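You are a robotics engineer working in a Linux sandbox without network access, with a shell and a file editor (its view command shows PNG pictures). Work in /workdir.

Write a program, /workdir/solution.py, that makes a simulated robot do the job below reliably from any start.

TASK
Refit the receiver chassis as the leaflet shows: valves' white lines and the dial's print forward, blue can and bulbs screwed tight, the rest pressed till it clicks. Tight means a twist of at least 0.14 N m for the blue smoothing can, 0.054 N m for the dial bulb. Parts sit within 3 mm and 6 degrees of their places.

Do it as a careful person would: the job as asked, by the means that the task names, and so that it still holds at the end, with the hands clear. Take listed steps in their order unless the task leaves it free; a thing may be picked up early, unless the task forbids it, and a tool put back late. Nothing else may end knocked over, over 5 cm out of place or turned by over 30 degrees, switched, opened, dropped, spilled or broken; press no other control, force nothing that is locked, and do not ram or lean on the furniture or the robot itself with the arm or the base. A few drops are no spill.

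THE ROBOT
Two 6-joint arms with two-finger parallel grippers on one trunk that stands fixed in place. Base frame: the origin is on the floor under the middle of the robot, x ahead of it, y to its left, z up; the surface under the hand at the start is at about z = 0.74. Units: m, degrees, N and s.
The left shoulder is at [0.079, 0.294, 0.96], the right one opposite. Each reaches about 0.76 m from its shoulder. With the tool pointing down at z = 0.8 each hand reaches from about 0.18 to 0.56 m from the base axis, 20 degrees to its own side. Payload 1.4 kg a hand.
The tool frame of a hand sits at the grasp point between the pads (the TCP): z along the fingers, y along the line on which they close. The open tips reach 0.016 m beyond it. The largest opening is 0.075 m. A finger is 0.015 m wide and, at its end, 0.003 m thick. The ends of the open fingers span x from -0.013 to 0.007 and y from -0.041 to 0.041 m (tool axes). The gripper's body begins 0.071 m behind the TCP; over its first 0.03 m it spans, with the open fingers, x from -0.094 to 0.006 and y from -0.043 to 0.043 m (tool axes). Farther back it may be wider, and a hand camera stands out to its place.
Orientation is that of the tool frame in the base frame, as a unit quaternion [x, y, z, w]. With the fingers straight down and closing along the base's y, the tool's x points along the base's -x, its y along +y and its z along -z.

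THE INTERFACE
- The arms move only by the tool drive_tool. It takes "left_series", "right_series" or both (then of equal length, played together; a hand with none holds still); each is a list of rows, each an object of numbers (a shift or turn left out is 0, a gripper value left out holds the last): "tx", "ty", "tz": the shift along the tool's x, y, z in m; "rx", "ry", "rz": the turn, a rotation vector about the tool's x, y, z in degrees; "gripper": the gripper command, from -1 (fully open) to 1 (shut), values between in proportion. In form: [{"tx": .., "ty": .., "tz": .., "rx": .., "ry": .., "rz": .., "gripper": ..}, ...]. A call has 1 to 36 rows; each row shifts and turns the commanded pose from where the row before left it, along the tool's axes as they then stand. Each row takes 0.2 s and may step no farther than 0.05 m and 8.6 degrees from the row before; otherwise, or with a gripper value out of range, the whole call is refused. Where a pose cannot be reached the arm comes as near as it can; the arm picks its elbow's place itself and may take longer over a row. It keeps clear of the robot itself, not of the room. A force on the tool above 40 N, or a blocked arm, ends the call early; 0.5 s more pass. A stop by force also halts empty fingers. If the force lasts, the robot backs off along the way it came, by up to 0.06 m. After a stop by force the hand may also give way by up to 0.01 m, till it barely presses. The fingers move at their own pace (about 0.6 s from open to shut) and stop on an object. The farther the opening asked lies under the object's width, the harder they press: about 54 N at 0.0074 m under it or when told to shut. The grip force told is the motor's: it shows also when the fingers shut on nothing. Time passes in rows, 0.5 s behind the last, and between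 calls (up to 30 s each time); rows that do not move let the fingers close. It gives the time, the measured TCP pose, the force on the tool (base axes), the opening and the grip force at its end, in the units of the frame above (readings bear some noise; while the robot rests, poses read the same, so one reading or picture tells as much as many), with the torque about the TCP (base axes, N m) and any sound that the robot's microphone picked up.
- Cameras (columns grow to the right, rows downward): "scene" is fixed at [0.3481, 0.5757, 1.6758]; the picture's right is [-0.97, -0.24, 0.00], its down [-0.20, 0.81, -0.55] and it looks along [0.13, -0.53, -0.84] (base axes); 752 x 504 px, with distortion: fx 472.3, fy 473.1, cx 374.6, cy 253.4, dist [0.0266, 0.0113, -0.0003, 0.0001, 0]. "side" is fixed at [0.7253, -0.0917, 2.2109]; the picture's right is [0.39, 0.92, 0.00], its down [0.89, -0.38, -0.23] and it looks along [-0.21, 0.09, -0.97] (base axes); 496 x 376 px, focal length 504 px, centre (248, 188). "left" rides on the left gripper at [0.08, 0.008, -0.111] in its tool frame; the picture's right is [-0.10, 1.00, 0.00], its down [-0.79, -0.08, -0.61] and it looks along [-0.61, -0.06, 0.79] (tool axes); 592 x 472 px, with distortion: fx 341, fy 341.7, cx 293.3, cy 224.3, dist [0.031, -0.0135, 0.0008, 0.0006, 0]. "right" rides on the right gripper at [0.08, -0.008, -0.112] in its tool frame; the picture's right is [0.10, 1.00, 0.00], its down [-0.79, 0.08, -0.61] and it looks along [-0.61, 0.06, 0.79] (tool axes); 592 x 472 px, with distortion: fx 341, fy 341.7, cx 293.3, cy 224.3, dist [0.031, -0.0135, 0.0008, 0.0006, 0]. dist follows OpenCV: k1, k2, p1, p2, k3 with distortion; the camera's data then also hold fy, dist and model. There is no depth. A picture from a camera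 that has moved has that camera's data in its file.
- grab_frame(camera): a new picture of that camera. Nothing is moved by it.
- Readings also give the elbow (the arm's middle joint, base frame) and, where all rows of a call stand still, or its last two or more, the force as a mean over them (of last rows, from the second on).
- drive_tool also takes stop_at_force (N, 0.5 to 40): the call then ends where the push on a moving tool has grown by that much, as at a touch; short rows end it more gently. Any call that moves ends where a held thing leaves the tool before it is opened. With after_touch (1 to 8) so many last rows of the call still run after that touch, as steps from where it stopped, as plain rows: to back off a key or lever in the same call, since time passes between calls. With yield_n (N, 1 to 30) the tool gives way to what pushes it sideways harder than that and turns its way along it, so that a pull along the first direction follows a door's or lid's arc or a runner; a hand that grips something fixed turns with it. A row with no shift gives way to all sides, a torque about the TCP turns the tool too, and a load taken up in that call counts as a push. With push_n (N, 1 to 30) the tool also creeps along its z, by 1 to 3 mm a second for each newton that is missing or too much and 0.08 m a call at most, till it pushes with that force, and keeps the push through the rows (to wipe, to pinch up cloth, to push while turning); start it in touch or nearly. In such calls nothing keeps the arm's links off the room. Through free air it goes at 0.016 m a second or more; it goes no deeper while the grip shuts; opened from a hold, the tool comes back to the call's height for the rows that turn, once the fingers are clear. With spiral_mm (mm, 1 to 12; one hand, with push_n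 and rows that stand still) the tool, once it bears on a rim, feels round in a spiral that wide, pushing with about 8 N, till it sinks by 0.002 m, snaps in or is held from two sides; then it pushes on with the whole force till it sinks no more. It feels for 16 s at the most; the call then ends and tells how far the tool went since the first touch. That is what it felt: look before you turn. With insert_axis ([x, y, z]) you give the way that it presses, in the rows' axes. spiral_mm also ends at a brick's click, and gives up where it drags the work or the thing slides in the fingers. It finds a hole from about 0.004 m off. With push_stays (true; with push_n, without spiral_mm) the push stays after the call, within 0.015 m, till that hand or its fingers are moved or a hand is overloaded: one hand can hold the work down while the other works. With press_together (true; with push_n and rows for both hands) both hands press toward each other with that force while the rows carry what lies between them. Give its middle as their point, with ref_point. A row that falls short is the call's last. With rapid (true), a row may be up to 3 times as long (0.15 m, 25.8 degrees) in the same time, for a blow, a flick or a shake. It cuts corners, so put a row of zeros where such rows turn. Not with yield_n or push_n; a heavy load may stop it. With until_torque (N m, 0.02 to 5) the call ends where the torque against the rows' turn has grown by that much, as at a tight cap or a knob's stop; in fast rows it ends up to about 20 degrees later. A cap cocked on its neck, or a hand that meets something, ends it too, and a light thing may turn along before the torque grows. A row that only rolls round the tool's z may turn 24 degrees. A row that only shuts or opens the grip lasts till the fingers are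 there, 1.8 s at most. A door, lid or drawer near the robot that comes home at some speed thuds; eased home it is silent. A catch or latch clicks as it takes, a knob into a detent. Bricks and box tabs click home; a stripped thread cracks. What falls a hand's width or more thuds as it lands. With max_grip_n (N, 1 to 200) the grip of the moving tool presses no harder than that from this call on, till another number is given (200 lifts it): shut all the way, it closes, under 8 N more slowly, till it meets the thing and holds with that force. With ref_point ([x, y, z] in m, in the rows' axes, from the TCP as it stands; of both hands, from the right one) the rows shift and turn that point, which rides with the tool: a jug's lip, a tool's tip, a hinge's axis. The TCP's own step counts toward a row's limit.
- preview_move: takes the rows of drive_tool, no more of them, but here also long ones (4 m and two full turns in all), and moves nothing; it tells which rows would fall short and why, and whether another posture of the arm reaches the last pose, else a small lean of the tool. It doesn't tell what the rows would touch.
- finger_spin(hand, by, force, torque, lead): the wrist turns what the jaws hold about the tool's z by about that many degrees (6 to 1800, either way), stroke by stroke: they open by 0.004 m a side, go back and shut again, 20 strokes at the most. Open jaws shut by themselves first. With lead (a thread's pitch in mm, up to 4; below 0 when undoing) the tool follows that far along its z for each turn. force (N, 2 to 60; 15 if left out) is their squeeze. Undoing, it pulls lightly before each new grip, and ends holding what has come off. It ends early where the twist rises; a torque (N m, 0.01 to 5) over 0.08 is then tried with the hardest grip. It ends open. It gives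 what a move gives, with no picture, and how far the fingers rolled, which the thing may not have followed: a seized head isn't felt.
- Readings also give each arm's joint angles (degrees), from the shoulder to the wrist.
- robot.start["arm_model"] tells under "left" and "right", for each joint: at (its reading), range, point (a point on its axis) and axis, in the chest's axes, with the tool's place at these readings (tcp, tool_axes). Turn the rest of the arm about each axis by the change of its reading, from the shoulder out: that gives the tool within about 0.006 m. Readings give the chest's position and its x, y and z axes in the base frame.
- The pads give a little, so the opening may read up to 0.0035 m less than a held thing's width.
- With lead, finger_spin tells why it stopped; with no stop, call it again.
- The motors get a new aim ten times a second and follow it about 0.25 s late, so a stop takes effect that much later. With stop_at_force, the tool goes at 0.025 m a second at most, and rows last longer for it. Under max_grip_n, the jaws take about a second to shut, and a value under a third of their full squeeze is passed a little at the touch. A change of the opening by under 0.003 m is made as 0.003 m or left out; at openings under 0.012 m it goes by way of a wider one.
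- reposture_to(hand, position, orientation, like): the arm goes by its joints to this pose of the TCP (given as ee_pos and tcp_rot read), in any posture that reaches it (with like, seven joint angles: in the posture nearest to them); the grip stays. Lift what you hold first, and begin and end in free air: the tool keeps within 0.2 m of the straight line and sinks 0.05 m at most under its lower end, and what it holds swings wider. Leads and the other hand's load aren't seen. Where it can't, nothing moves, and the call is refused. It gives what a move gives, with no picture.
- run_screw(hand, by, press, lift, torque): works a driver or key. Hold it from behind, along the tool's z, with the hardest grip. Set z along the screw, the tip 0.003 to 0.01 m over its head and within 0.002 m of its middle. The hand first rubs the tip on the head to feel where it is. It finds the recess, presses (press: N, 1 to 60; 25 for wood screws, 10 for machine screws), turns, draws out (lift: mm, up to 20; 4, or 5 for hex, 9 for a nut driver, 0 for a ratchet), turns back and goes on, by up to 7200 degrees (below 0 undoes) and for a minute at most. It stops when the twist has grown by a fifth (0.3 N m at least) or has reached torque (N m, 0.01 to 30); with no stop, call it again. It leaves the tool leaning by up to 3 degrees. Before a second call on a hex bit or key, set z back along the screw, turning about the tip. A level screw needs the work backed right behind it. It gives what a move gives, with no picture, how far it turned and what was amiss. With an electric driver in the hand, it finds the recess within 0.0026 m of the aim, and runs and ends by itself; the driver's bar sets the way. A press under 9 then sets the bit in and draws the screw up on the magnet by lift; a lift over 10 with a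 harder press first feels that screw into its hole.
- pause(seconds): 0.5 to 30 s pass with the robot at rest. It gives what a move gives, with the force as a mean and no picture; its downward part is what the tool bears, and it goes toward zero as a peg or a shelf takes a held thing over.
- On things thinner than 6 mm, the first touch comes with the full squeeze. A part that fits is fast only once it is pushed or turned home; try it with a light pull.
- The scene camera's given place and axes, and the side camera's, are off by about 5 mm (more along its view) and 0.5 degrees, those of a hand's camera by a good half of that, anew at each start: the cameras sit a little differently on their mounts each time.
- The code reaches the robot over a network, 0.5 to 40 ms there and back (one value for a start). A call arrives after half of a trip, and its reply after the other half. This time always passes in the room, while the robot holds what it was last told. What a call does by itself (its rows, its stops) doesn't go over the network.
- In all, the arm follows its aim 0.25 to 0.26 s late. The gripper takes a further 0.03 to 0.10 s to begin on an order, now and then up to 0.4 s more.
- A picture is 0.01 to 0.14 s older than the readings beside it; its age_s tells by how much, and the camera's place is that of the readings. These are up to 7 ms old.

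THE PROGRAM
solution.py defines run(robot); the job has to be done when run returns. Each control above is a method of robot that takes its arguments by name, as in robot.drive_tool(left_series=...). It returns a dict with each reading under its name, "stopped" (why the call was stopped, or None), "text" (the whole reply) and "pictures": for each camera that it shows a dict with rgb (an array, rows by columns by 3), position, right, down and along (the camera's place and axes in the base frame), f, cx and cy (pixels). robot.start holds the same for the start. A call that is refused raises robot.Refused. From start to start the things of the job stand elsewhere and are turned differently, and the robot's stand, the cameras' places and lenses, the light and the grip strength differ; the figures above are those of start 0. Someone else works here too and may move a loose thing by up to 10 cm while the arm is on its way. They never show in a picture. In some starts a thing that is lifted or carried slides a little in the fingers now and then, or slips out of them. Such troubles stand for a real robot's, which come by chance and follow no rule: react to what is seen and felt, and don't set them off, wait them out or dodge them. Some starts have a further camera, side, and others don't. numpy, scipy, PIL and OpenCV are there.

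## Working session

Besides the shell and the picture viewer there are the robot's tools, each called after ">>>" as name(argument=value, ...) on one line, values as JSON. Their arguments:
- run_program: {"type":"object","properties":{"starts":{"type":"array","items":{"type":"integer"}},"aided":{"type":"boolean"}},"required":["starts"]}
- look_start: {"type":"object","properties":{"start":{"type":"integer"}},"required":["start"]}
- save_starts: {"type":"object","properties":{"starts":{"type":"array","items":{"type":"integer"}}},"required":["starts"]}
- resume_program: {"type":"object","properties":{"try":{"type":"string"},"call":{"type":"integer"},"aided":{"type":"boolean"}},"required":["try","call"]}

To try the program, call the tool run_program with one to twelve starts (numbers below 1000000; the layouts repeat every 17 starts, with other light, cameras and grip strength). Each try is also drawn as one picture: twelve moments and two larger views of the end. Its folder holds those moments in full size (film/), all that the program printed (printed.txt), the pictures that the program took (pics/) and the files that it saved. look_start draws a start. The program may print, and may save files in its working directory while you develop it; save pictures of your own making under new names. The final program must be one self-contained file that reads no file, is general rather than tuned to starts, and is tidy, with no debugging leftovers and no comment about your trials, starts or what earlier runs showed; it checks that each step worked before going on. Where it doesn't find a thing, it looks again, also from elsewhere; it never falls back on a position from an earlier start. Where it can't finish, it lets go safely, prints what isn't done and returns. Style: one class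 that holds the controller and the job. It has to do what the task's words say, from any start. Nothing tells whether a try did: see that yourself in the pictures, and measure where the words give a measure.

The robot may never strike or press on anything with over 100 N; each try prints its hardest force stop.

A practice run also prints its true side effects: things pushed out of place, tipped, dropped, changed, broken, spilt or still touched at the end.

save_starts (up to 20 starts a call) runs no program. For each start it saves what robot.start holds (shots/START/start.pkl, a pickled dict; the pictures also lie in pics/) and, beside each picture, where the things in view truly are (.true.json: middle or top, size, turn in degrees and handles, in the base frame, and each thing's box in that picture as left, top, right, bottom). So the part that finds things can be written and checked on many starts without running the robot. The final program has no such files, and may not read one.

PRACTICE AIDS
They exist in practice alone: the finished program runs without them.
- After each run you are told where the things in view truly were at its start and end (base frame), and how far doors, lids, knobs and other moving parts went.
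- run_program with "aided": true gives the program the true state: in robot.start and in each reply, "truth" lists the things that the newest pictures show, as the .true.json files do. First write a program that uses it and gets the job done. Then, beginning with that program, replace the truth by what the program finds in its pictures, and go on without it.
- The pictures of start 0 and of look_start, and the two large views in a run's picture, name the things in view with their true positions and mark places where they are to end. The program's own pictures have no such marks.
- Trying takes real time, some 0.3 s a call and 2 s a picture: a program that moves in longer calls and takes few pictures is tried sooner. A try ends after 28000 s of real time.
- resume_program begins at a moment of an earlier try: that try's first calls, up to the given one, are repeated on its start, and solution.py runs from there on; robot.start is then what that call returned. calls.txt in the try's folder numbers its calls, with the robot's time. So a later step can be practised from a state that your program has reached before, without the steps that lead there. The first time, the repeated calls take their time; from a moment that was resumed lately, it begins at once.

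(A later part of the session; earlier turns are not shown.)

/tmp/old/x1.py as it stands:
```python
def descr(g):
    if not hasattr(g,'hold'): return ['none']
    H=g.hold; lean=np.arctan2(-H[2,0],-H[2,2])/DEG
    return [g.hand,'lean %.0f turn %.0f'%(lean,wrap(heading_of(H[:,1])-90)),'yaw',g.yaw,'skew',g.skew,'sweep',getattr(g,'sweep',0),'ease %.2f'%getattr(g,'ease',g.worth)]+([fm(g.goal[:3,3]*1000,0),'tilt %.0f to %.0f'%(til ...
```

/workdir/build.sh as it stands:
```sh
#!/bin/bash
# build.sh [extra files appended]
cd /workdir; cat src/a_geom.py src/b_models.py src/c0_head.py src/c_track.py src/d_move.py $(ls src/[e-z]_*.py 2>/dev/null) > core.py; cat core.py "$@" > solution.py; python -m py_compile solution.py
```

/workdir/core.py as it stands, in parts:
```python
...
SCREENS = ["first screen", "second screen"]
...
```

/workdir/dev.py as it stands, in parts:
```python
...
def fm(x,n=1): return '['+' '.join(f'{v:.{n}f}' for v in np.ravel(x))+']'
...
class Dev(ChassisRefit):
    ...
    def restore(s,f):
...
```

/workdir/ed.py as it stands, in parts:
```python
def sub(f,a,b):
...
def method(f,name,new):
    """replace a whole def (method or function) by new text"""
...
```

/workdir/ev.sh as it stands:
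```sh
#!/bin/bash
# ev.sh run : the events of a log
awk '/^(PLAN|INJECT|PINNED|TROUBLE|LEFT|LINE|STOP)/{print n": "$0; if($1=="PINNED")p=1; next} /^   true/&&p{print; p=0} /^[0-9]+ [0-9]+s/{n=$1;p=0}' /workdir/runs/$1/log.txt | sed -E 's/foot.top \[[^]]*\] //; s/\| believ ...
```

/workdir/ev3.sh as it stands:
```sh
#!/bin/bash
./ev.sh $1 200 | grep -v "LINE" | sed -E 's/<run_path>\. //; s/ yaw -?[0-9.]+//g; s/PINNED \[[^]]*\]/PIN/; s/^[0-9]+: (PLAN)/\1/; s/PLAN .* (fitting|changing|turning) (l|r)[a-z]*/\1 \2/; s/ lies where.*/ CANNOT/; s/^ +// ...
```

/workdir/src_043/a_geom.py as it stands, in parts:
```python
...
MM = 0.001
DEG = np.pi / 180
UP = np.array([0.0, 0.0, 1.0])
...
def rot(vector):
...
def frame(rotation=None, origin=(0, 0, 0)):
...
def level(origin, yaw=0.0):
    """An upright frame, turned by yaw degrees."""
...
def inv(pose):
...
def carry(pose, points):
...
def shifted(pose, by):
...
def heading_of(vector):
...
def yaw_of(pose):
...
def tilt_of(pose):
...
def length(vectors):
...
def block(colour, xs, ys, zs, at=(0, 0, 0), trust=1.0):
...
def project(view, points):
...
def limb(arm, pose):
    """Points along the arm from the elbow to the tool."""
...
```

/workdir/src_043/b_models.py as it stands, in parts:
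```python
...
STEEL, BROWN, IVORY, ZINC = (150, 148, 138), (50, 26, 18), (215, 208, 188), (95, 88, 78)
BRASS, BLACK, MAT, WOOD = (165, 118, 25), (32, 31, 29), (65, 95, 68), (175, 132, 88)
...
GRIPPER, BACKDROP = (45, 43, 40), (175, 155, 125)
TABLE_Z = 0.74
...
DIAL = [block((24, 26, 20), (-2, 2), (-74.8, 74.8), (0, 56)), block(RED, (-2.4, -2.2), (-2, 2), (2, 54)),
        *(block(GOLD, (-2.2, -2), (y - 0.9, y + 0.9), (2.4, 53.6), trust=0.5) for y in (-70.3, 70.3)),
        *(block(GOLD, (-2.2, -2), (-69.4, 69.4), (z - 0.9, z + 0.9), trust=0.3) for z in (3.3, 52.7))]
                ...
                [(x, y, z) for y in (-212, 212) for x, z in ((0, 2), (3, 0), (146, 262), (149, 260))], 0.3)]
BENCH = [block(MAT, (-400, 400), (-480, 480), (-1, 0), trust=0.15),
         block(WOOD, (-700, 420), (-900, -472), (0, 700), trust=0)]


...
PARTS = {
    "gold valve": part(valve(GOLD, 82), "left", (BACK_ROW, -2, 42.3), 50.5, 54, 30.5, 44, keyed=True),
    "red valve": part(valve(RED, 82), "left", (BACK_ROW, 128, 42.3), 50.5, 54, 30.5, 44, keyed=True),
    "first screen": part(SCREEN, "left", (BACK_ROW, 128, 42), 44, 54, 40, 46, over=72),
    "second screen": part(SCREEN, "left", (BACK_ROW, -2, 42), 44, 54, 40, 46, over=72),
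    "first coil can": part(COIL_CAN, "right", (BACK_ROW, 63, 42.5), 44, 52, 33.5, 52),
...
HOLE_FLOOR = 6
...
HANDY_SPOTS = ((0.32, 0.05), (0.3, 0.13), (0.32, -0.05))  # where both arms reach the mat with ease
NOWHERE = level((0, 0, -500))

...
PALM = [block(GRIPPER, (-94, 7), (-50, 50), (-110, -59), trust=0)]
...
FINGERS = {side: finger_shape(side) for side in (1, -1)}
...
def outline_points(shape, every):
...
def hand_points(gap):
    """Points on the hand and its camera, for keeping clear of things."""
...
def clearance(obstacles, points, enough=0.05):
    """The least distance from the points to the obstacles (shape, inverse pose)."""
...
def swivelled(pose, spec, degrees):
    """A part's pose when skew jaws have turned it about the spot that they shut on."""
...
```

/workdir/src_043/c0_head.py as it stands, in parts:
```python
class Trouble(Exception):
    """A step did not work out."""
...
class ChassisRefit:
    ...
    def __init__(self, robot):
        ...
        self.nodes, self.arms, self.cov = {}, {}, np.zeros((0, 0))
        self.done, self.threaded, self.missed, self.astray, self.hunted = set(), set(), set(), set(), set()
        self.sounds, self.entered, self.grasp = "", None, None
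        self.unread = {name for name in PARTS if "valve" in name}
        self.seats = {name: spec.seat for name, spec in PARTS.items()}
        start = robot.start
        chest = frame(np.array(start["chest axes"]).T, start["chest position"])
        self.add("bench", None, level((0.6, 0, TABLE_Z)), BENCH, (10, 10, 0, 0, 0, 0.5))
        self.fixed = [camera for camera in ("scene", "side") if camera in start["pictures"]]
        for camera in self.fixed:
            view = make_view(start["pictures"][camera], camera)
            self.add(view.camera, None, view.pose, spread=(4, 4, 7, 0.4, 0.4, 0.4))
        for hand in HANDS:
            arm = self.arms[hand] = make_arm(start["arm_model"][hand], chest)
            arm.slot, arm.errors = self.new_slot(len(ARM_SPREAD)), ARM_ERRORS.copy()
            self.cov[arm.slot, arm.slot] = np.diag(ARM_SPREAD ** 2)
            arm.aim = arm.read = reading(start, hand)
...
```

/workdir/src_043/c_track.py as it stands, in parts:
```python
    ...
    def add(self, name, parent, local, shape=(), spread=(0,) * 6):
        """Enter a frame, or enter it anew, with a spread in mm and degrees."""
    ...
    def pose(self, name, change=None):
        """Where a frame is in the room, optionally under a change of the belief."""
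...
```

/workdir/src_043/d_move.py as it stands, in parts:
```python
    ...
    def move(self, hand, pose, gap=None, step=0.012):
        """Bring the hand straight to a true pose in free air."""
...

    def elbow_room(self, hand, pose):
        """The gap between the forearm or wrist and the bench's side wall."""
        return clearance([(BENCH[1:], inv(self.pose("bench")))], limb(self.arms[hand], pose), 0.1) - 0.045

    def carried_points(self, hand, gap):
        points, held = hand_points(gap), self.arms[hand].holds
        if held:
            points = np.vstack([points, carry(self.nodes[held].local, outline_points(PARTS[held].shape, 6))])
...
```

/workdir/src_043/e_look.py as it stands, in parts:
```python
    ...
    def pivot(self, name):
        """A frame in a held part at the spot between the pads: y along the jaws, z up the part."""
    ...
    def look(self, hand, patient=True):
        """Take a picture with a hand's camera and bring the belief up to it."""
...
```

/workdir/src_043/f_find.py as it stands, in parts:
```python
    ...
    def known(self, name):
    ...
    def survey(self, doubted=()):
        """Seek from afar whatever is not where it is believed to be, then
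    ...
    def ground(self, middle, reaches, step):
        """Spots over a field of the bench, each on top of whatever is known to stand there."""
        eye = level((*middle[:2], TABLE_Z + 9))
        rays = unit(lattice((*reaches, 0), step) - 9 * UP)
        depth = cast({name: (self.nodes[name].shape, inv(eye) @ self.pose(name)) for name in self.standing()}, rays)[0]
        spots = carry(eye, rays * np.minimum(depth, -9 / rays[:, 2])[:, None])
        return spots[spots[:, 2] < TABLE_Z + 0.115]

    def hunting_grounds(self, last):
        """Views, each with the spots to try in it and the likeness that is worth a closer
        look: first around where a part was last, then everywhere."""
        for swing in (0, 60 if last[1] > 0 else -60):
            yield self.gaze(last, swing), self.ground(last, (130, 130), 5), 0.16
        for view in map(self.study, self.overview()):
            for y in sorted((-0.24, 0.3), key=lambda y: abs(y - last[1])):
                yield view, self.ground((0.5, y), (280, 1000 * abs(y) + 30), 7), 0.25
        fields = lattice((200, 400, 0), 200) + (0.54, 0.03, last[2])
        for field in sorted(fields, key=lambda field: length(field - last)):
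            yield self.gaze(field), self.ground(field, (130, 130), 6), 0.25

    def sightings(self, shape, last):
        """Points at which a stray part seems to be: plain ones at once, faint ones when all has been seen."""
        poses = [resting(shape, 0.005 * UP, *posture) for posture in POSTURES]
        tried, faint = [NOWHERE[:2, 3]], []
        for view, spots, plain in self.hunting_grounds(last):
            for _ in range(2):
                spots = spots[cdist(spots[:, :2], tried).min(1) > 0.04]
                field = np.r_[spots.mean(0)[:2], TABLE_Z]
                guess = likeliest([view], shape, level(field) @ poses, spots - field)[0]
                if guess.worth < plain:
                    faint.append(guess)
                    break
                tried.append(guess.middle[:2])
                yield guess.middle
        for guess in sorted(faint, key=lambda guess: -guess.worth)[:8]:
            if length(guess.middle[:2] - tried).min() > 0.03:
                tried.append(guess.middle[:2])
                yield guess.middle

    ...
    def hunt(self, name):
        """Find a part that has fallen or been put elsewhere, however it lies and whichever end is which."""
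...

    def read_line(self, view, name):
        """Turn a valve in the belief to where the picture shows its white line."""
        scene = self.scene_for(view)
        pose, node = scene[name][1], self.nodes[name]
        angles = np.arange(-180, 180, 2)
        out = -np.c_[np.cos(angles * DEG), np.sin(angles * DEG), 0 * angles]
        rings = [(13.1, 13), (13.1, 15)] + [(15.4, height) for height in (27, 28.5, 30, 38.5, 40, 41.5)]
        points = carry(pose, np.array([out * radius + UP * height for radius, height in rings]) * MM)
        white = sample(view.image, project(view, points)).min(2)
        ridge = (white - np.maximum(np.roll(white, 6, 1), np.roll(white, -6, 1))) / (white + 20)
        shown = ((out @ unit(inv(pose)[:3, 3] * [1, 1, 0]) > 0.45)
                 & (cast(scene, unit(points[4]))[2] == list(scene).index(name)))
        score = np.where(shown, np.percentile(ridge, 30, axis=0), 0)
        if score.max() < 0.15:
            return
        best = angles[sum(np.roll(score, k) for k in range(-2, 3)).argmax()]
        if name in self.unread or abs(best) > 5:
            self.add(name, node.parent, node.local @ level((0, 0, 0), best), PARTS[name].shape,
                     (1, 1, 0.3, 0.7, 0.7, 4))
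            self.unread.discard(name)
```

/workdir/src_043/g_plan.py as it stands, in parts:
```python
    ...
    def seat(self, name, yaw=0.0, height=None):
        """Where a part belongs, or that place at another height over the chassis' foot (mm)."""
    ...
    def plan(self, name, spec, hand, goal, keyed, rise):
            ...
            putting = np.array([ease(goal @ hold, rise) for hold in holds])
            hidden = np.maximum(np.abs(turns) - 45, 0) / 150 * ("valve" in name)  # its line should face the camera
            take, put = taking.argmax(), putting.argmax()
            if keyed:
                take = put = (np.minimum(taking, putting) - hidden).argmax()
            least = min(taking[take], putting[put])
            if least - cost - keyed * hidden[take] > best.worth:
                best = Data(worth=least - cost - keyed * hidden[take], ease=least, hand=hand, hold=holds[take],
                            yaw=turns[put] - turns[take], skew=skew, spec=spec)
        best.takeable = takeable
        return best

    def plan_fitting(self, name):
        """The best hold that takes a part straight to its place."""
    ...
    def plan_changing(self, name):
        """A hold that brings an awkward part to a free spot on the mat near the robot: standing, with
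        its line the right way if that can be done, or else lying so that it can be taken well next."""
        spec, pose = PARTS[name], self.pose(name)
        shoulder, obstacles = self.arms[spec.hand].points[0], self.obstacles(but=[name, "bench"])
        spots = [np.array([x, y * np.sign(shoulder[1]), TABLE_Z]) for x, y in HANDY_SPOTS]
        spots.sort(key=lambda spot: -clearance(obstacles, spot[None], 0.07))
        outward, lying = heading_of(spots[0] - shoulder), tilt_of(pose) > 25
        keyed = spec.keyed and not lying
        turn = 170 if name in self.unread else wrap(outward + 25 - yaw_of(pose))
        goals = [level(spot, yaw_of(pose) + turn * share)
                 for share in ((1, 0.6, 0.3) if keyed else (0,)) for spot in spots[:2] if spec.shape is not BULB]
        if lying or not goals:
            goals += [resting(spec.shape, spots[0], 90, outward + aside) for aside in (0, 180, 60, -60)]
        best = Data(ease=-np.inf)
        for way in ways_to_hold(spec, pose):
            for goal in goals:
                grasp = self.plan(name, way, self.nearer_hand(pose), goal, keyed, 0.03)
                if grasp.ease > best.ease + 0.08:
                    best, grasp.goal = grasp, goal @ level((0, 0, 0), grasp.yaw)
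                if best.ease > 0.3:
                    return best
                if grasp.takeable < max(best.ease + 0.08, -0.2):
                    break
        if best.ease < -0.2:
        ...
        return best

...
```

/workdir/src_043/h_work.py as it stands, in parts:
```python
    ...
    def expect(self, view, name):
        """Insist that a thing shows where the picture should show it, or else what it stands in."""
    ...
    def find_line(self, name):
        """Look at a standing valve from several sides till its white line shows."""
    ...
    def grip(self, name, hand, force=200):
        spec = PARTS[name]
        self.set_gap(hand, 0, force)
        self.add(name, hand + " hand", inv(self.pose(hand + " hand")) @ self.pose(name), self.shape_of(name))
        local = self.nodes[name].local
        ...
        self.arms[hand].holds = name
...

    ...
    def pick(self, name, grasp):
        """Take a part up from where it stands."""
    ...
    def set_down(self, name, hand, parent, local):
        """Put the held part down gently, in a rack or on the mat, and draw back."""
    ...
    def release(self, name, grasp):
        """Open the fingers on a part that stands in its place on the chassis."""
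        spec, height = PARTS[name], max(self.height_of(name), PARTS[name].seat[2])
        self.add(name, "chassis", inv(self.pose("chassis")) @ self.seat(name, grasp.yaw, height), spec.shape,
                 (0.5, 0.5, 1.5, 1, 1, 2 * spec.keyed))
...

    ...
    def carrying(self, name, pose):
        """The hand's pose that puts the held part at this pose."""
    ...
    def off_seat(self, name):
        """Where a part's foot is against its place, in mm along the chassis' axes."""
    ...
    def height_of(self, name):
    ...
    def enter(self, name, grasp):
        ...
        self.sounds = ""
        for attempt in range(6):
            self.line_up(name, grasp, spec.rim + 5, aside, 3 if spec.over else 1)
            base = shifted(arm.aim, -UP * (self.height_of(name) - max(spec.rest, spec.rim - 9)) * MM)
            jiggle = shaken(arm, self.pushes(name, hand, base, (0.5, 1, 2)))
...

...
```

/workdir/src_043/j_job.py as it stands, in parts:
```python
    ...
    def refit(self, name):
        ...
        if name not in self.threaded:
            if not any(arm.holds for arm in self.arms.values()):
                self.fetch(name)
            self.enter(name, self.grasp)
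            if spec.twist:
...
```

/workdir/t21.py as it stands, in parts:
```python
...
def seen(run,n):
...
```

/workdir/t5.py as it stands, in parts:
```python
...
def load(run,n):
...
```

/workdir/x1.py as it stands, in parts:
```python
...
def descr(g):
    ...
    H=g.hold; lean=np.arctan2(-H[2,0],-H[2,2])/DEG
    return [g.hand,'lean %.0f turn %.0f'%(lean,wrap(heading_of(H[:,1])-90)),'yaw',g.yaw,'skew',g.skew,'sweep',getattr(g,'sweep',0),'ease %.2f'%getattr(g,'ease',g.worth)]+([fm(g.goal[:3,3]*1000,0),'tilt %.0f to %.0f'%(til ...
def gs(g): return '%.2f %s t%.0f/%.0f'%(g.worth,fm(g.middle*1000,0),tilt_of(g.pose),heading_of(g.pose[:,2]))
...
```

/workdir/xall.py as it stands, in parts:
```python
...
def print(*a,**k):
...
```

```bash
cd /workdir && cat > t46.py <<'E'
from t5 import *
log=lambda *a:0
s=Dev.__new__(Dev); s.restore('runs/043_start67/my/ck454.pkl'); g=s.g; n='voltage plug'
T=swivelled(s.pose(n),g.spec,g.skew)@g.hold; P=hand_points(g.spec.opening)
for up in range(0,100,10):
    print(up,*['%s %.1f'%(k,clearance([(s.nodes[k].shape,inv(s.pose(k)))],carry(shifted(T,UP*up*MM),P))*1000) for k in ('dial glass','dial stand','can tray')])
E
python t46.py
```

```text
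0 dial glass 10.3 dial stand 6.6 can tray 28.0
10 dial glass 10.3 dial stand 16.6 can tray 34.3
20 dial glass 10.3 dial stand 26.6 can tray 41.2
30 dial glass 10.3 dial stand 35.6 can tray 48.2
40 dial glass 11.0 dial stand 38.3 can tray 50.0
50 dial glass 17.2 dial stand 43.3 can tray 50.0
60 dial glass 25.4 dial stand 49.7 can tray 50.0
70 dial glass 34.5 dial stand 50.0 can tray 50.0
80 dial glass 44.0 dial stand 50.0 can tray 50.0
90 dial glass 50.0 dial stand 50.0 can tray 50.0
```

```bash
cd /workdir && cat >> t46.py <<'E'
o=g.spec.opening
for k in ('dial glass','dial stand'):
  Q=carry(s.pose(k),outline_points(s.nodes[k].shape,1))
  for up in (0,10,20,40):
    X=shifted(T,UP*up*MM)
    print(k,up,['%.1f'%(clearance([(sh,inv(X@level((0,y,0))))],Q)*1000) for sh,y in ((FINGERS[1],o/2),(FINGERS[-1],-o/2),(PALM,0))])
print(fm(T[:3,3]*1000),T[:3,:3],fm(s.pose('dial stand')[:3,3]*1000),yaw_of(s.pose('dial stand')))
E
python t46.py | tail -12; sed -n 1049,1073p runs/043_start67/log.txt | cut -c1-190
```

```text
90 dial glass 50.0 dial stand 50.0 can tray 50.0
dial glass 0 ['50.0', '18.9', '50.0']
dial glass 10 ['50.0', '25.6', '50.0']
dial glass 20 ['50.0', '20.2', '50.0']
dial glass 40 ['50.0', '13.7', '50.0']
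dial stand 0 ['36.0', '8.0', '50.0']
dial stand 10 ['35.8', '17.6', '50.0']
dial stand 20 ['35.7', '27.3', '50.0']
dial stand 40 ['39.8', '48.2', '50.0']
[631.0 -345.9 761.2] [[-0.85 -0.36  0.39]
 [-0.52  0.71 -0.48]
 [-0.11 -0.61 -0.79]] [616.5 -402.5 740.0] -63.656068922301834
PLAN voltage plug changing right lean 100 turn -38 yaw 37.5 skew 30 sweep 0 ease 0.11 [311 -59 751] tilt 90 to 44
443 1087s r 14 [633.0 -346.2 851.5] err z851.5 [1.1 1.3 1.5 0.1 -0.1 -0.1] F [-2 0 -1] [0.00 -0.01 0.00] gap 50.9 0.1  
   fit p444 many 0.66 n=439 
      p444r voltage plug 0.43 in hand [-3.4 50.5 89.8]
445 1091s r 14 [632.4 -346.5 771.5] err z771.5 [1.6 -0.5 11.1 -0.9 -0.3 0.1] F [-8 -0 3] [0.03 0.02 0.03] gap 50.9 0.1  
   fit p446 many 0.57 n=536 voltage plug:0.29
   fit p446 voltage plug 0.30 n=76 
      p446r voltage plug 0.29 in hand [-12.1 2.2 27.5]
447 1093s r 7 [632.6 -346.5 771.5] err z771.5 [2.4 -1.0 18.6 -1.6 -0.3 0.2] F [-3 2 5] [0.07 0.07 -0.03] gap 50.9 0.0  
   fit p448 many 0.58 n=538 voltage plug:0.29
   fit p448 voltage plug 0.30 n=75 
      p448r voltage plug 0.29 in hand [-12.1 2.2 27.5]
449 1096s r 7 [632.6 -346.1 771.6] err z771.6 [2.3 -0.6 18.8 -1.8 -0.7 0.2] F [0 2 5] [0.09 0.14 -0.01] gap 50.8 0.0  
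   fit p450 many 0.57 n=536 voltage plug:0.26
   fit p450 voltage plug 0.26 n=77 
      p450r voltage plug 0.26 in hand [-12.0 2.4 27.7]
451 1098s r 7 [632.9 -346.3 772.2] err z772.2 [2.5 -1.1 19.4 -1.7 -0.5 -0.2] F [5 3 3] [0.13 0.16 0.03] gap 50.8 0.1  
   fit p452 many 0.58 n=535 voltage plug:0.27
   fit p452 voltage plug 0.26 n=76 
      p452r voltage plug 0.27 in hand [-12.1 2.5 27.5]
453 1101s r 7 [632.8 -346.6 772.2] err z772.2 [2.2 -1.3 18.8 -1.6 -0.7 -0.1] F [6 2 2] [0.03 0.13 -0.01] gap 50.9 0.0  
   fit p454 many 0.57 n=534 voltage plug:0.28
   fit p454 voltage plug 0.29 n=76 
      p454r voltage plug 0.28 in hand [-12.1 2.6 27.6]
TROUBLE <run_path>.Trouble: the fingers do not get to the voltage plug
```

```bash
cd /workdir && cat > e1.py <<'E'
from ed import *
# a, f: the robot's own pedestal and upper arm, the table beyond the mat
sub('src/b_models.py','''BENCH = [block(MAT, (-400, 400), (-480, 480), (-1, 0), trust=0.15),
         block(WOOD, (-700, 420), (-900, -472), (0, 700), trust=0)]
''','''SIDE_WALL = [block(WOOD, (-700, 420), (-900, -472), (0, 700), trust=0)]
BARE_TOP = [block(BACKDROP, (-400, 400), (490, 1000), (-30, 0), trust=0)]
CABINET = [block(BROWN, (-300, 400), (725, 1000), (0, 100), trust=0)]
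BENCH = [block(MAT, (-400, 400), (-480, 480), (-1, 0), trust=0.15)] + SIDE_WALL + BARE_TOP + CABINET
PEDESTAL = [block(GRIPPER, (-70, 168), (-433, 433), (-165, -110), trust=0)]  # the robot's own, from its chest
''')
sub('src/c0_head.py','''        self.fixed = [''','''        self.add("pedestal", None, chest, PEDESTAL)
        self.fixed = [''')
method('src/d_move.py','elbow_room','''
    def elbow_room(self, hand, pose):
        """The gap from the forearm to the bench's side wall, or from the hand's camera to the upper arm."""
        arm, forearm = self.arms[hand], limb(self.arms[hand], pose)
        return min(clearance([(SIDE_WALL, inv(self.pose("bench")))], forearm, 0.1) - 0.045,
                   length(np.linspace(arm.points[1], forearm[0], 12) - (pose @ arm.mount)[:3, 3]).min() - 0.07)
''')
sub('src/f_find.py','''        return spots[spots[:, 2] < TABLE_Z + 0.115]
''','''        return spots[spots[:, 2] < TABLE_Z + 0.115]
''')
sub('src/f_find.py','''sorted((-0.24, 0.3), key''','''sorted((-0.24, 0.34), key''')
sub('src/f_find.py','''        tried, faint = [NOWHERE[:2, 3]], []
        for view, spots, plain in self.hunting_grounds(last):
            for _ in range(2):
                spots = spots[cdist(spots[:, :2], tried).min(1) > 0.04]
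''','''        tried, faint, shoulders = [NOWHERE[:2, 3]], [], [arm.points[0, :2] for arm in self.arms.values()]
        for view, spots, plain in self.hunting_grounds(last):
            spots = spots[cdist(spots[:, :2], shoulders).min(1) < FARTHEST]
            for _ in range(2):
                spots = spots[cdist(spots[:, :2], tried).min(1) > 0.04]
                if not len(spots):
                    break
''')
sub('src/b_models.py','''NOWHERE = ''','''FARTHEST = 0.72  # from a shoulder: no hand gets to what lies beyond
NOWHERE = ''')
# b: a hold that is meant for the mat never goes on to the chassis
sub('src/g_plan.py','''yaw=turns[put] - turns[take], skew=skew, spec=spec)''','''yaw=turns[put] - turns[take], skew=skew, spec=spec, stopover=None)''')
sub('src/g_plan.py','''best, grasp.goal = grasp''','''best, grasp.stopover = grasp''')
method('src/j_job.py','fetch','''
    def choose_hold(self, name):
        """Find a part and choose how to take it: straight to its place if that can be done."""
        if name in self.astray and PARTS[name].shape is DIAL:
            self.seek_in_stand(name)
        elif name in self.astray or not self.known(name):
            self.hunt(name)
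        self.find_line(name)
        if name not in self.unread:
            grasp = self.plan_fitting(name)
            if grasp.ease > (-0.3 if PARTS[name].shape is DIAL else 0.1):
                return grasp
        return self.plan_changing(name)

    def fetch(self, name):
        """Get a part into a hold that suits its place, if need be by way of the mat."""
        if not self.known("chassis"):
            raise Trouble("the chassis is nowhere to be seen")
        for _ in range(6):
            if not any(arm.holds for arm in self.arms.values()):
                self.pick(name, self.choose_hold(name))
            if self.grasp.stopover is None:
                return
            self.set_down(name, self.grasp.hand, None, self.grasp.stopover)
        raise Trouble(f"the {name} cannot be brought into a fitting hold")
''')
sub('src/j_job.py','''            if not any(arm.holds for arm in self.arms.values()):
                self.fetch(name)
''','''            self.fetch(name)
''')
# d: a part that is let go sinks to where it rests
sub('src/h_work.py','''        spec, height = PARTS[name], max(self.height_of(name), PARTS[name].seat[2])
''','''        spec = PARTS[name]
        height = np.clip(self.height_of(name), spec.seat[2], spec.rest)
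''')
# c: later tries at entering vary the tilt
method('src/h_work.py','line_up','''
    def line_up(self, name, grasp, height, aside=(0, 0), slack=1, nod=0):
        """Bring the held part's foot over its place at this height, nodding by so many degrees about the jaws' line."""
        for allowed in (0.7, 0.9, 1.2, 1.5, 2):
            goal = self.seat(name, 0, height) @ level(np.r_[aside, 0] * MM, grasp.yaw)
            self.move(grasp.hand, self.carrying(name, goal @ frame(rot(self.pivot(name)[:3, 1] * nod * DEG))))
            self.expect(self.look(grasp.hand), "chassis")
            if length(self.off_seat(name)[:2] - aside) < allowed * slack:
                break
''')
sub('src/h_work.py','''        for attempt in range(6):
            self.line_up(name, grasp, spec.rim + 5, aside, 3 if spec.over else 1)
''','''        unsure = 120 / spec.grip  # degrees: the shorter a part, the less well its tilt is seen
        for attempt, nod in enumerate(unsure * np.array([0, 0, 1, -1, 2, -2])):
            self.line_up(name, grasp, spec.rim + 5, aside, 3 if spec.over else 1, nod)
''')
# g: the dial glass
sub('src/f_find.py','''    def read_line(self''','''    def seek_in_stand(self, name):
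        """Seek the dial glass in its stand's slot again: from flat on the bench it cannot be fitted."""
        self.add(name, "dial stand", level(UP * HOLE_FLOOR * MM), DIAL, (0.6, 10, 0, 0.5, 0.5, 0))
        self.survey(["dial stand"])
        if self.look(PARTS[name].hand).seen.get(name, 0) < 0.35:
            self.add(name, None, NOWHERE, DIAL)
            raise Trouble(f"the {name} is not in its stand")
        self.astray.discard(name)

    def read_line(self''')
sub('x1.py',"""([fm(g.goal[:3,3]*1000,0),'tilt %.0f to %.0f'%(tilt_of(g.goal),heading_of(g.goal[:,2]))] if hasattr(g,'goal') else [])""","""([fm(g.stopover[:3,3]*1000,0),'tilt %.0f to %.0f'%(tilt_of(g.stopover),heading_of(g.stopover[:,2]))] if getattr(g,'stopover',None) is not None else [])""")
E
python e1.py && sed -i 's/g\.goal/g.stopover/g' t40.py && grep -n "dial glass" runs/042_start*/log.txt | grep "in hand" | awk '{print $1,$2,$5}' | cut -c9- | tr '\n' ';'; grep -h "fit p.*dial" runs/042_start*/log.txt | head -30
```

```text
_start39/log.txt:1104: p477r 0.86;_start39/log.txt:1107: p479r 0.73;_start39/log.txt:1110: p481r 0.75;_start39/log.txt:1156: p499r 0.79;_start42/log.txt:1223: p557r 0.42;_start42/log.txt:1226: p559r 0.34;_start42/log.txt:1272: p576r 0.80;_start44/log.txt:1230: p565r 0.35;_start44/log.txt:1235: p567r 0.41;_start44/log.txt:1240: p569r 0.42;_start44/log.txt:1375: p614r 0.77;_start57/log.txt:1189: p503r 0.64;_start57/log.txt:1192: p505r 0.49;_start57/log.txt:1195: p507r 0.48;_start57/log.txt:1269: p533r 0.74;_start58/log.txt:1150: p498r 0.53;_start58/log.txt:1154: p500r 0.61;_start58/log.txt:1157: p502r 0.60;_start58/log.txt:1160: p504r 0.54;_start58/log.txt:1163: p506r 0.59;_start58/log.txt:1237: p532r 0.88;_start60/log.txt:1184: p516r 0.43;_start60/log.txt:1188: p518r 0.49;_start60/log.txt:1277: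 p549r 0.79;_start60/log.txt:1311: p565r 0.83;_start60/log.txt:1314: p567r 0.85;_start60/log.txt:1372: p588r 0.83;_start62/log.txt:1585: p699r 0.77;_start62/log.txt:1589: p701r 0.65;_start62/log.txt:1642: p720r 0.82;_start63/log.txt:1165: p510r 0.47;_start63/log.txt:1168: p512r 0.51;_start63/log.txt:1228: p533r 0.81;   fit p4 dial stand None 
   fit p4 dial stand None 
   fit p4 dial stand None 
   fit p4 dial stand None 
   fit p4 dial stand None 
   fit p4 dial stand 0.18 n=101 
   fit p4 dial stand 0.24 n=43 
   fit p4 dial stand 0.45 n=21 
   fit p4 dial stand 0.18 n=65 
   fit p4 dial stand 0.13 n=105 
   fit p4 dial stand 0.50 n=20 
   fit p4 dial stand 0.21 n=133 
   fit p4 dial stand 0.23 n=57 
   fit p4 dial stand 0.18 n=107 
   fit p4 dial stand 0.14 n=75 
   fit p4 dial stand 0.12 n=129 
   fit p4 dial stand 0.12 n=85 
   fit p4 dial stand 0.30 n=117 
   fit p4 dial stand 0.27 n=31 
   fit p4 dial stand 0.30 n=118 
   fit p4 dial stand 0.23 n=116 
   fit p4 dial stand 0.09 n=107 
   fit p4 dial stand 0.13 n=68 
   fit p4 dial stand 0.43 n=128 
   fit p4 dial stand 0.22 n=63 
   fit p4 dial stand 0.43 n=129 
   fit p4 dial stand 0.20 n=79 
   fit p4 dial stand 0.14 n=147 
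   fit p4 dial stand 0.15 n=90 
   fit p4 dial stand 0.33 n=118 
```

```bash
cd /workdir && cat > e2.py <<'E'
from ed import *
method('src/f_find.py','seek_in_stand','''
    def seek_in_stand(self, name):
        """Seek the dial glass in its stand's slot again: from flat on the bench it cannot be fitted."""
        self.add(name, "dial stand", level(UP * HOLE_FLOOR * MM), DIAL, (0.6, 10, 0, 0.5, 0.5, 0))
        self.survey(["dial stand"])
        if not self.known(name):
            raise Trouble("the dial stand is nowhere to be seen")
        self.expect(self.look(PARTS[name].hand), name)
        self.astray.discard(name)
''')
sub('src/h_work.py','''        unsure = 120 / spec.grip  # degrees: the shorter a part, the less well its tilt is seen
''','''        unsure = 120 / spec.grip * (name in self.hunted)  # degrees: a short part's tilt is hard to see after a fall
''')
sub('src/j_job.py','''        if name in self.astray and PARTS[name].shape is DIAL:
            self.seek_in_stand(name)
        elif name in self.astray or not self.known(name):
            self.hunt(name)
''','''        if name in self.astray or not self.known(name):
            find = self.seek_in_stand if PARTS[name].shape is DIAL else self.hunt
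            find(name)
''')
E
python e2.py && cat > xw.py <<'E'
def WHAT(): return [random.choice(SCREENS),'voltage plug',random.choice(['first bulb','second bulb']),'dial glass']
E
./build.sh dev.py x1.py xall.py xw.py && awk 'length>120' core.py && timeout 500 python t40.py 0 9
```

```text
0 first  [380 -232] 82 | FIT r 0.73 1s
1 second [392 -428] 14 | r g52  -0.10 t90 | FIT r 0.44 48s
2 blue c [283 -144] 82 | FIT r 0.93 1s
3 first  [657 -345] -179 | r g52  0.73 t0 | FIT r 0.55 5s
4 second [667 -389] -44 | r g52  0.70 t90 | FIT r 0.45 5s
5 blue c [452 -356] 5 | FIT r 0.99 0s
6 first  [716 -68] -47 | NO 11s
7 second [476 -405] -102 | r g52  0.65 t90 | FIT r 0.44 8s
8 blue c [401 -389] -65 | r g36  0.88 t90 | FIT r 0.99 12s
```

```bash
cd /workdir && ./build.sh dev.py x1.py xall.py xw.py && tail -3 solution.py
```

```text
def print(*a,**k):
    if k or 'At the' not in a[0]: _print(*a,**k)
def WHAT(): return [random.choice(SCREENS),'voltage plug',random.choice(['first bulb','second bulb']),'dial glass']
```

>>> run_program(starts=[64,66,69,70], aided=true)

```text
start 64: the program ran to its end; ended at 2827 s after 1096 calls; force stops 1, the hardest at 40 N; side effects: none; picture: runs/044_start64/film.png
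truly, at the start (base frame, m): receiver chassis middle [0.554, -0.007, 0.784], turned -92.0 degrees; black dial glass middle [0.423, -0.4, 0.774], turned -174.0 degrees; red valve middle [0.452, 0.22, 0.787], turned -58.0 degrees; gold valve middle [0.388, 0.212, 0.787], turned -118.0 degrees; grey valve middle [0.443, 0.286, 0.783], turned -73.0 degrees; glass valve middle [0.507, 0.294, 0.792], turned -98.0 degrees; black valve middle [0.515, 0.229, 0.789], turned -43.0 degrees; cream tuning drum middle [0.38, 0.278, 0.758], turned -83.0 degrees; copper coil can middle [0.574, -0.225, 0.779], turned -84.0 degrees; silver valve screen middle [0.478, 0.399, 0.771], turned -114.0 degrees; copper coil can middle [0.581, -0.291, 0.779], turned -84.0 degrees; silver valve screen middle [0.682, 0.31, 0.771], turned -80.0 degrees; blue smoothing can middle [0.518, -0.297, 0.781], turned -84.0 degrees; green voltage plug middle [0.511, -0.232, 0.758], turned -84.0 degrees; dial bulb middle [0.447, -0.238, 0.761], turned -84.0 degrees; dial bulb middle [0.454, -0.304, 0.761], turned -84.0 degrees
truly, at the end (base frame, m): receiver chassis middle [0.554, -0.007, 0.784], turned -92.0 degrees; black dial glass middle [0.49, -0.005, 0.81], turned -92.0 degrees; red valve middle [0.625, 0.119, 0.823], turned -92.0 degrees; gold valve middle [0.623, -0.012, 0.824], turned -91.0 degrees; grey valve middle [0.556, 0.055, 0.819], turned -90.0 degrees; glass valve middle [0.554, -0.009, 0.828], turned -91.0 degrees; black valve middle [0.552, -0.073, 0.825], turned -92.0 degrees; cream tuning drum middle [0.557, 0.121, 0.823], turned -84.0 degrees; copper coil can middle [0.624, 0.054, 0.816], turned -69.0 degrees; silver valve screen middle [0.622, -0.011, 0.813], turned 5.0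 degrees; copper coil can middle [0.62, -0.076, 0.816], turned -62.0 degrees; silver valve screen middle [0.771, -0.029, 0.76], turned -178.0 degrees; blue smoothing can middle [0.55, -0.137, 0.818], turned -59.0 degrees; green voltage plug middle [0.488, -0.148, 0.796], turned -86.0 degrees; dial bulb middle [0.495, 0.096, 0.812], turned -155.0 degrees; dial bulb middle [0.489, -0.108, 0.812], turned -61.0 degrees
FAILED first screen
FAILED second screen

start 66: the program ran to its end; ended at 2630 s after 976 calls; force stops 0; side effects: none; picture: runs/044_start66/film.png
truly, at the start (base frame, m): receiver chassis middle [0.578, -0.005, 0.784], turned -83.0 degrees; black dial glass middle [0.503, -0.397, 0.774], turned -145.0 degrees; red valve middle [0.489, 0.223, 0.787], turned -63.0 degrees; gold valve middle [0.425, 0.221, 0.787], turned -123.0 degrees; grey valve middle [0.486, 0.289, 0.783], turned -78.0 degrees; glass valve middle [0.55, 0.292, 0.792], turned -103.0 degrees; black valve middle [0.553, 0.226, 0.789], turned -48.0 degrees; cream tuning drum middle [0.422, 0.287, 0.758], turned -88.0 degrees; copper coil can middle [0.639, -0.235, 0.779], turned -92.0 degrees; silver valve screen middle [0.507, 0.394, 0.771], turned -67.0 degrees; copper coil can middle [0.637, -0.301, 0.779], turned -92.0 degrees; silver valve screen middle [0.636, 0.285, 0.771], turned -59.0 degrees; blue smoothing can middle [0.573, -0.299, 0.781], turned -92.0 degrees; green voltage plug middle [0.575, -0.233, 0.758], turned -92.0 degrees; dial bulb middle [0.511, -0.23, 0.761], turned -92.0 degrees; dial bulb middle [0.509, -0.296, 0.761], turned -92.0 degrees
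truly, at the end (base frame, m): receiver chassis middle [0.579, -0.005, 0.784], turned -83.0 degrees; black dial glass middle [0.515, -0.013, 0.81], turned -83.0 degrees; red valve middle [0.631, 0.13, 0.823], turned -83.0 degrees; gold valve middle [0.646, 0.001, 0.823], turned -83.0 degrees; grey valve middle [0.571, 0.056, 0.819], turned -84.0 degrees; glass valve middle [0.579, -0.007, 0.828], turned -83.0 degrees; black valve middle [0.586, -0.071, 0.825], turned -83.0 degrees; cream tuning drum middle [0.564, 0.122, 0.823], turned -121.0 degrees; copper coil can middle [0.639, 0.065, 0.816], turned -83.0 degrees; silver valve screen middle [0.631, 0.13, 0.813], turned -84.0 degrees; copper coil can middle [0.654, -0.064, 0.816], turned -69.0 degrees; silver valve screen middle [0.645, 0.001, 0.813], turned 128.0 degrees; blue smoothing can middle [0.594, -0.134, 0.818], turned -76.0 degrees; green voltage plug middle [0.534, -0.153, 0.796], turned 175.0 degrees; dial bulb middle [0.505, 0.089, 0.812], turned 81.0 degrees; dial bulb middle [0.529, -0.114, 0.812], turned -70.0 degrees
FAILED second screen

start 69: the program ran to its end; ended at 2502 s after 923 calls; force stops 0; side effects: none; picture: runs/044_start69/film.png
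truly, at the start (base frame, m): receiver chassis middle [0.557, -0.008, 0.784], turned -89.0 degrees; black dial glass middle [0.464, -0.386, 0.774], turned 177.0 degrees; red valve middle [0.506, 0.225, 0.787], turned -75.0 degrees; gold valve middle [0.443, 0.235, 0.787], turned -135.0 degrees; grey valve middle [0.517, 0.29, 0.783], turned -90.0 degrees; glass valve middle [0.58, 0.279, 0.792], turned -115.0 degrees; black valve middle [0.569, 0.214, 0.789], turned -60.0 degrees; cream tuning drum middle [0.454, 0.3, 0.758], turned -100.0 degrees; copper coil can middle [0.619, -0.232, 0.779], turned -94.0 degrees; silver valve screen middle [0.448, 0.388, 0.771], turned -89.0 degrees; copper coil can middle [0.615, -0.298, 0.779], turned -94.0 degrees; silver valve screen middle [0.666, 0.339, 0.771], turned -96.0 degrees; blue smoothing can middle [0.551, -0.294, 0.781], turned -94.0 degrees; green voltage plug middle [0.555, -0.228, 0.758], turned -94.0 degrees; dial bulb middle [0.491, -0.224, 0.761], turned -94.0 degrees; dial bulb middle [0.487, -0.29, 0.761], turned -94.0 degrees
truly, at the end (base frame, m): receiver chassis middle [0.557, -0.008, 0.784], turned -89.0 degrees; black dial glass middle [0.492, -0.008, 0.81], turned -89.0 degrees; red valve middle [0.623, 0.121, 0.823], turned -90.0 degrees; gold valve middle [0.625, -0.009, 0.823], turned -89.0 degrees; grey valve middle [0.556, 0.054, 0.819], turned -90.0 degrees; glass valve middle [0.556, -0.01, 0.828], turned -89.0 degrees; black valve middle [0.558, -0.074, 0.825], turned -88.0 degrees; cream tuning drum middle [0.555, 0.12, 0.823], turned -7.0 degrees; copper coil can middle [0.624, 0.056, 0.816], turned -82.0 degrees; silver valve screen middle [0.623, 0.121, 0.813], turned -119.0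 degrees; copper coil can middle [0.626, -0.074, 0.816], turned -67.0 degrees; silver valve screen middle [0.625, -0.009, 0.813], turned 167.0 degrees; blue smoothing can middle [0.559, -0.138, 0.818], turned -82.0 degrees; green voltage plug middle [0.316, -0.059, 0.751], turned 106.0 degrees; dial bulb middle [0.493, 0.093, 0.812], turned -66.0 degrees; dial bulb middle [0.496, -0.111, 0.812], turned -75.0 degrees
FAILED second screen
FAILED voltage plug

start 70: the program ran to its end; ended at 1520 s after 645 calls; force stops 1, the hardest at 40 N; side effects: none; picture: runs/044_start70/film.png
truly, at the start (base frame, m): receiver chassis middle [0.528, -0.003, 0.784], turned -87.0 degrees; black dial glass middle [0.461, -0.401, 0.774], turned -154.0 degrees; red valve middle [0.542, 0.223, 0.787], turned -64.0 degrees; gold valve middle [0.478, 0.221, 0.787], turned -124.0 degrees; grey valve middle [0.541, 0.289, 0.783], turned -79.0 degrees; glass valve middle [0.605, 0.29, 0.792], turned -104.0 degrees; black valve middle [0.606, 0.224, 0.789], turned -49.0 degrees; cream tuning drum middle [0.477, 0.287, 0.758], turned -89.0 degrees; copper coil can middle [0.562, -0.225, 0.779], turned -91.0 degrees; silver valve screen middle [0.453, 0.362, 0.771], turned -93.0 degrees; copper coil can middle [0.561, -0.291, 0.779], turned -91.0 degrees; silver valve screen middle [0.703, 0.371, 0.771], turned -78.0 degrees; blue smoothing can middle [0.497, -0.29, 0.781], turned -91.0 degrees; green voltage plug middle [0.498, -0.224, 0.758], turned -91.0 degrees; dial bulb middle [0.434, -0.223, 0.761], turned -91.0 degrees; dial bulb middle [0.433, -0.289, 0.761], turned -91.0 degrees
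truly, at the end (base frame, m): receiver chassis middle [0.527, -0.003, 0.784], turned -87.0 degrees; black dial glass middle [0.463, -0.006, 0.81], turned -87.0 degrees; red valve middle [0.589, 0.128, 0.823], turned -87.0 degrees; gold valve middle [0.595, -0.002, 0.823], turned -87.0 degrees; grey valve middle [0.525, 0.059, 0.819], turned -87.0 degrees; glass valve middle [0.527, -0.005, 0.828], turned -87.0 degrees; black valve middle [0.53, -0.069, 0.825], turned -86.0 degrees; cream tuning drum middle [0.521, 0.125, 0.823], turned 152.0 degrees; copper coil can middle [0.592, 0.063, 0.816], turned -88.0 degrees; silver valve screen middle [0.589, 0.128, 0.813], turned 172.0 degrees; copper coil can middle [0.598, -0.067, 0.816], turned -65.0 degrees; silver valve screen middle [0.595, -0.002, 0.813], turned -111.0 degrees; blue smoothing can middle [0.533, -0.133, 0.818], turned -75.0 degrees; green voltage plug middle [0.472, -0.148, 0.796], turned 160.0 degrees; dial bulb middle [0.461, 0.096, 0.812], turned -58.0 degrees; dial bulb middle [0.47, -0.108, 0.812], turned -53.0 degrees
```

```bash
cd /workdir; for s in 64 66 69 70; do echo "## $s"; ./ev3.sh 044_start$s | cut -c1-1300; done
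```

```text
## 64
68: INJECT first screen [478 398 830];83: PIN 0.90 [515 396 759] t93/176;T [511 395 760] tilt 90 ;fitting l -50 turn 172 0.20;115: TROUBLE first screen does not click home;129: PIN 0.08 [600 -16 949] t28/-3;140: PIN -0.18 [710 317 761] t93/45;146: PIN 0.67 [628 120 813] t0/0;T [625 118 813] tilt 180 ;fitting l 50 turn -15 1.00;172: STOP stops so far: 1 stopped in row 17 (left hand): the arm was blocked; the commande;174: TROUBLE first screen does not click home;193: PIN -0.19 [712 312 758] t90/33;237: PIN 0.70 [627 -10 812] t0/0;T [623 -11 813] tilt 180 ;fitting l 45 turn -30 0.97;268: TROUBLE first screen does not click home;287: PIN 0.69 [628 120 813] t0/0;T [625 119 813] tilt 180 ;fitting l 50 turn -15 1.00;317: STOP stops so far: 2 stopped in row 17 (left hand): the arm was blocked; the commande;319: TROUBLE first screen does not click home;fitting l 50 turn -15 0.98;350: TROUBLE chassis is not where it was;fitting l 50 turn -15 1.00;400: STOP stops so far: 3 stopped in row 18 (left hand): the arm was blocked (hand on some;402: TROUBLE second screen does not click home;fitting l 50 turn -15 1.00;443: STOP stops so far: 4 stopped in row 17 (left hand): the arm was blocked (hand on some;445: TROUBLE second screen does not click home;fitting l 50 turn -15 1.00;484: STOP stops so
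797: INJECT voltage plug [513 -229 809];812: PIN 0.54 [514 -230 757] t4/45;T [510 -231 758] tilt 0 ;fitting r 5 turn 8 0.69;838: LEFT voltage plug snap;
847: INJECT first bulb [449 -236 810];862: PIN 0.16 [453 -237 762] t30/166;T [445 -237 761] tilt 0 ;fitting r 30 turn -45 0.52;910: LEFT first bulb ;
910: TROUBLE first bulb is not where it was;929: PIN 0.41 [496 95 815] t27/-106;T [493 93 815] tilt 19 ;fitting r 30 turn 142 1.00;948: LEFT first bulb ;
1058: INJECT dial glass [424 -398 805];fitting r 25 turn 90 0.94;1095: LEFT dial glass ;

## 66
58: TROUBLE first screen is not where it was;fitting l 45 turn 0 0.99;86: LEFT first screen snap;
103: INJECT second screen [676 287 853];118: PIN 1.02 [694 290 760] t90/-170;T [681 294 760] tilt 90 ;fitting l 70 turn 90 -0.57;changing l -40 turn -165 skew -30 sweep 0 0.31 [320 50 740] tilt 0 to 0;fitting l 60 turn -82 0.51;189: TROUBLE second screen does not click home;204: PIN 0.09 [675 -7 761] t85/135;253: PIN -0.34 [290 -426 823] t82/3;260: PIN 0.68 [655 -5 811] t0/0;T [646 0 813] tilt 180 ;fitting l 60 turn -8 0.49;302: TROUBLE second screen does not click home;317: PIN 0.08 [668 -10 772] t90/-40;366: PIN -0.02 [612 -312 758] t90/177;373: PIN 0.65 [655 -6 811] t0/0;T [647 0 813] tilt 180 ;fitting l 60 turn -8 0.50;404: STOP stops so far: 1 stopped in row 17 (left hand): the arm was blocked; the commande;406: TROUBLE second screen does not click home;421: PIN 0.62 [654 -5 812] t0/0;T [647 0 813] tilt 180 ;fitting l 60 turn -8 0.50;452: STOP stops so far: 2 stopped in row 18 (left hand): the arm was blocked; the commande;454: TROUBLE second screen does not click home;fitting r 55 turn 8 0.80;482: LEFT first coil can snap;
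709: INJECT voltage plug [578 -236 800];724: PIN 0.60 [475 -151 752] t93/124;T [470 -148 751] tilt 90 ;fitting r -50 turn -180 0.89;751: LEFT voltage plug snap;
753: TROUBLE first bulb is not where it was;769: PIN 0.39 [501 -236 761] t84/-176;T [496 -233 760] tilt 74 ;fitting r -70 turn -180 0.22;780: INJECT first bulb [516 -233 892];796: PIN 0.47 [521 -218 762] t83/-146;T [515 -215 761] tilt 83 ;fitting r -70 turn -180 0.84;821: LEFT first bulb ;
940: INJECT dial glass [502 -400 840];fitting r 30 turn 90 skew -4 sweep 0 0.85;975: LEFT dial glass ;

## 69
96: INJECT second screen [661 344 814];111: PIN 1.01 [711 324 759] t90/156;T [710 319 760] tilt 90 ;fitting l 60 turn -60 -0.52;changing l -40 turn 172 0.92 [320 50 740] tilt 0 to 0;fitting l 50 turn -120 1.00;161: STOP stops so far: 1 stopped in row 13 (left hand): the arm was blocked; the commande;163: TROUBLE second screen does not click home;180: PIN 0.07 [797 131 810] t87/-8;189: PIN 0.09 [769 -70 771] t0/0;200: PIN 0.01 [576 12 840] t94/25;207: PIN 0.02 [507 -78 767] t90/-175;252: PIN -0.09 [547 295 758] t90/-8;258: PIN 0.65 [628 -4 812] t0/0;T [625 -9 813] tilt 180 ;fitting l 50 turn -30 1.00;284: STOP stops so far: 2 stopped in row 13 (left hand): the arm was blocked; the commande;286: TROUBLE second screen does not click home;302: PIN 0.62 [629 -3 812] t0/0;T [625 -9 813] tilt 180 ;fitting l 50 turn -30 1.00;337: STOP stops so far: 3 stopped in row 13 (left hand): the arm was blocked; the commande;339: TROUBLE second screen does not click home;355: PIN 0.61 [628 -4 812] t0/0;T [625 -9 813] tilt 180 ;fitting l 50 turn -30 1.00;386: STOP stops so far: 4 stopped in row 13 (left hand): the arm was blocked; the commande;388: TROUBLE second screen does not click home;fitting r 55 turn 8 0.75;410: LEFT first coil can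 snap;
632: INJECT voltage plug [537 -190 829];647: PIN 0.49 [563 -183 751] t87/60;T [558 -188 751] tilt 90 ;fitting l -40 turn 150 -0.50;changing r 130 turn 0 skew 30 sweep 0 0.53 [311 -59 751] tilt 90 to 44;653: TROUBLE voltage plug is not where it was;667: PIN 0.48 [563 -183 751] t93/56;T [558 -188 751] tilt 90 ;fitting l 50 turn -98 -0.57;changing r -100 turn 172 skew 30 sweep 0 0.11 [329 -41 751] tilt 90 to -136;699: PIN 0.68 [321 -56 751] t93/-164;T [316 -59 751] tilt 90 ;fitting r -30 turn 172 0.69;699: STOP right : row 10 (row 10: the arm would meet the robot's body; short by 0.005 m an;702: TROUBLE right arm was stopped on its way;fitting r -30 turn 172 0.69;706: STOP right : row 10 (row 10: the arm would meet the robot's body; short by 0.015 m an;710: TROUBLE right arm was stopped on its way;fitting r -30 turn 172 0.69;714: STOP right : row 10 (row 10: the arm would meet the robot's body; short by 0.014 m an;718: TROUBLE right arm was stopped on its way;fitting r -30 turn 172 0.69;722: STOP right : row 9 (row 9: the arm would meet the robot's body; short by 0.006 m and ;726: TROUBLE right arm was stopped on its way;fitting r 35 turn 15 0.85;739: INJECT first bulb [495 -220 845];754: PIN 0.29 [499 -222 762] t24/8;T [493 -226 762] tilt 23 ;fitting r 40 turn -8 1.00;774: LEFT fir
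885: INJECT dial glass [467 -382 826];fitting r 30 turn 90 0.94;922: LEFT dial glass ;

## 70
68: INJECT first screen [450 364 852];82: PIN 0.75 [378 386 760] t90/167;T [378 388 760] tilt 90 ;fitting l -50 turn 165 0.47;102: LEFT first screen snap;
373: INJECT voltage plug [497 -224 830];388: PIN 0.61 [563 -229 762] t126/116;T [563 -228 762] tilt 132 ;fitting l -30 turn -165 -0.55;changing r -110 turn -180 0.37 [329 -41 751] tilt 90 to -136;416: PIN 0.72 [315 -43 751] t90/-134;T [314 -42 751] tilt 90 ;fitting r -40 turn -172 0.91;442: LEFT voltage plug snap;
518: INJECT second bulb [460 -228 832];533: PIN 0.23 [459 -229 771] t3/0;T [459 -226 769] tilt 0 ;fitting r -0 turn 8 0.99;551: LEFT second bulb ;
607: INJECT dial glass [460 -401 808];fitting r 15 turn 90 0.91;644: LEFT dial glass ;
```

```bash
cd /workdir && cat > t47.py <<'E'
from t5 import *
log=lambda *a:0
import glob
ims=[]
for run,lo,hi,n in (('044_start64',83,89,'first screen'),('044_start66',118,124,'second screen'),('044_start69',111,117,'second screen'),('044_start70',82,88,'first screen')):
    ps=[int(p[-7:-4]) for p in sorted(glob.glob(f'runs/{run}/my/p???.pkl'))]; ps=[p for p in ps if lo<=p<=hi][:3]
    row=[]
    for p in ps:
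        s,v=load(run,p); t=min([t for t in s.robot.truth if 'screen' in t['name']],key=lambda t:abs(t['tilt']-90))
        c=carry(inv(s.pose(v.camera)),np.array(t['centre'])); px=project(v,c); r=int(341*.05/c[2])
        im=cv2.getRectSubPix(v.pic['rgb'],(2*r,2*r),tuple(map(float,px))); row.append(cv2.resize(im[::-1,::-1,::-1],(300,300),interpolation=cv2.INTER_CUBIC))
    ims.append(np.vstack(row))
cv2.imwrite('v/a.png',np.hstack(ims))
E
python t47.py
```

```text
(no output)
```

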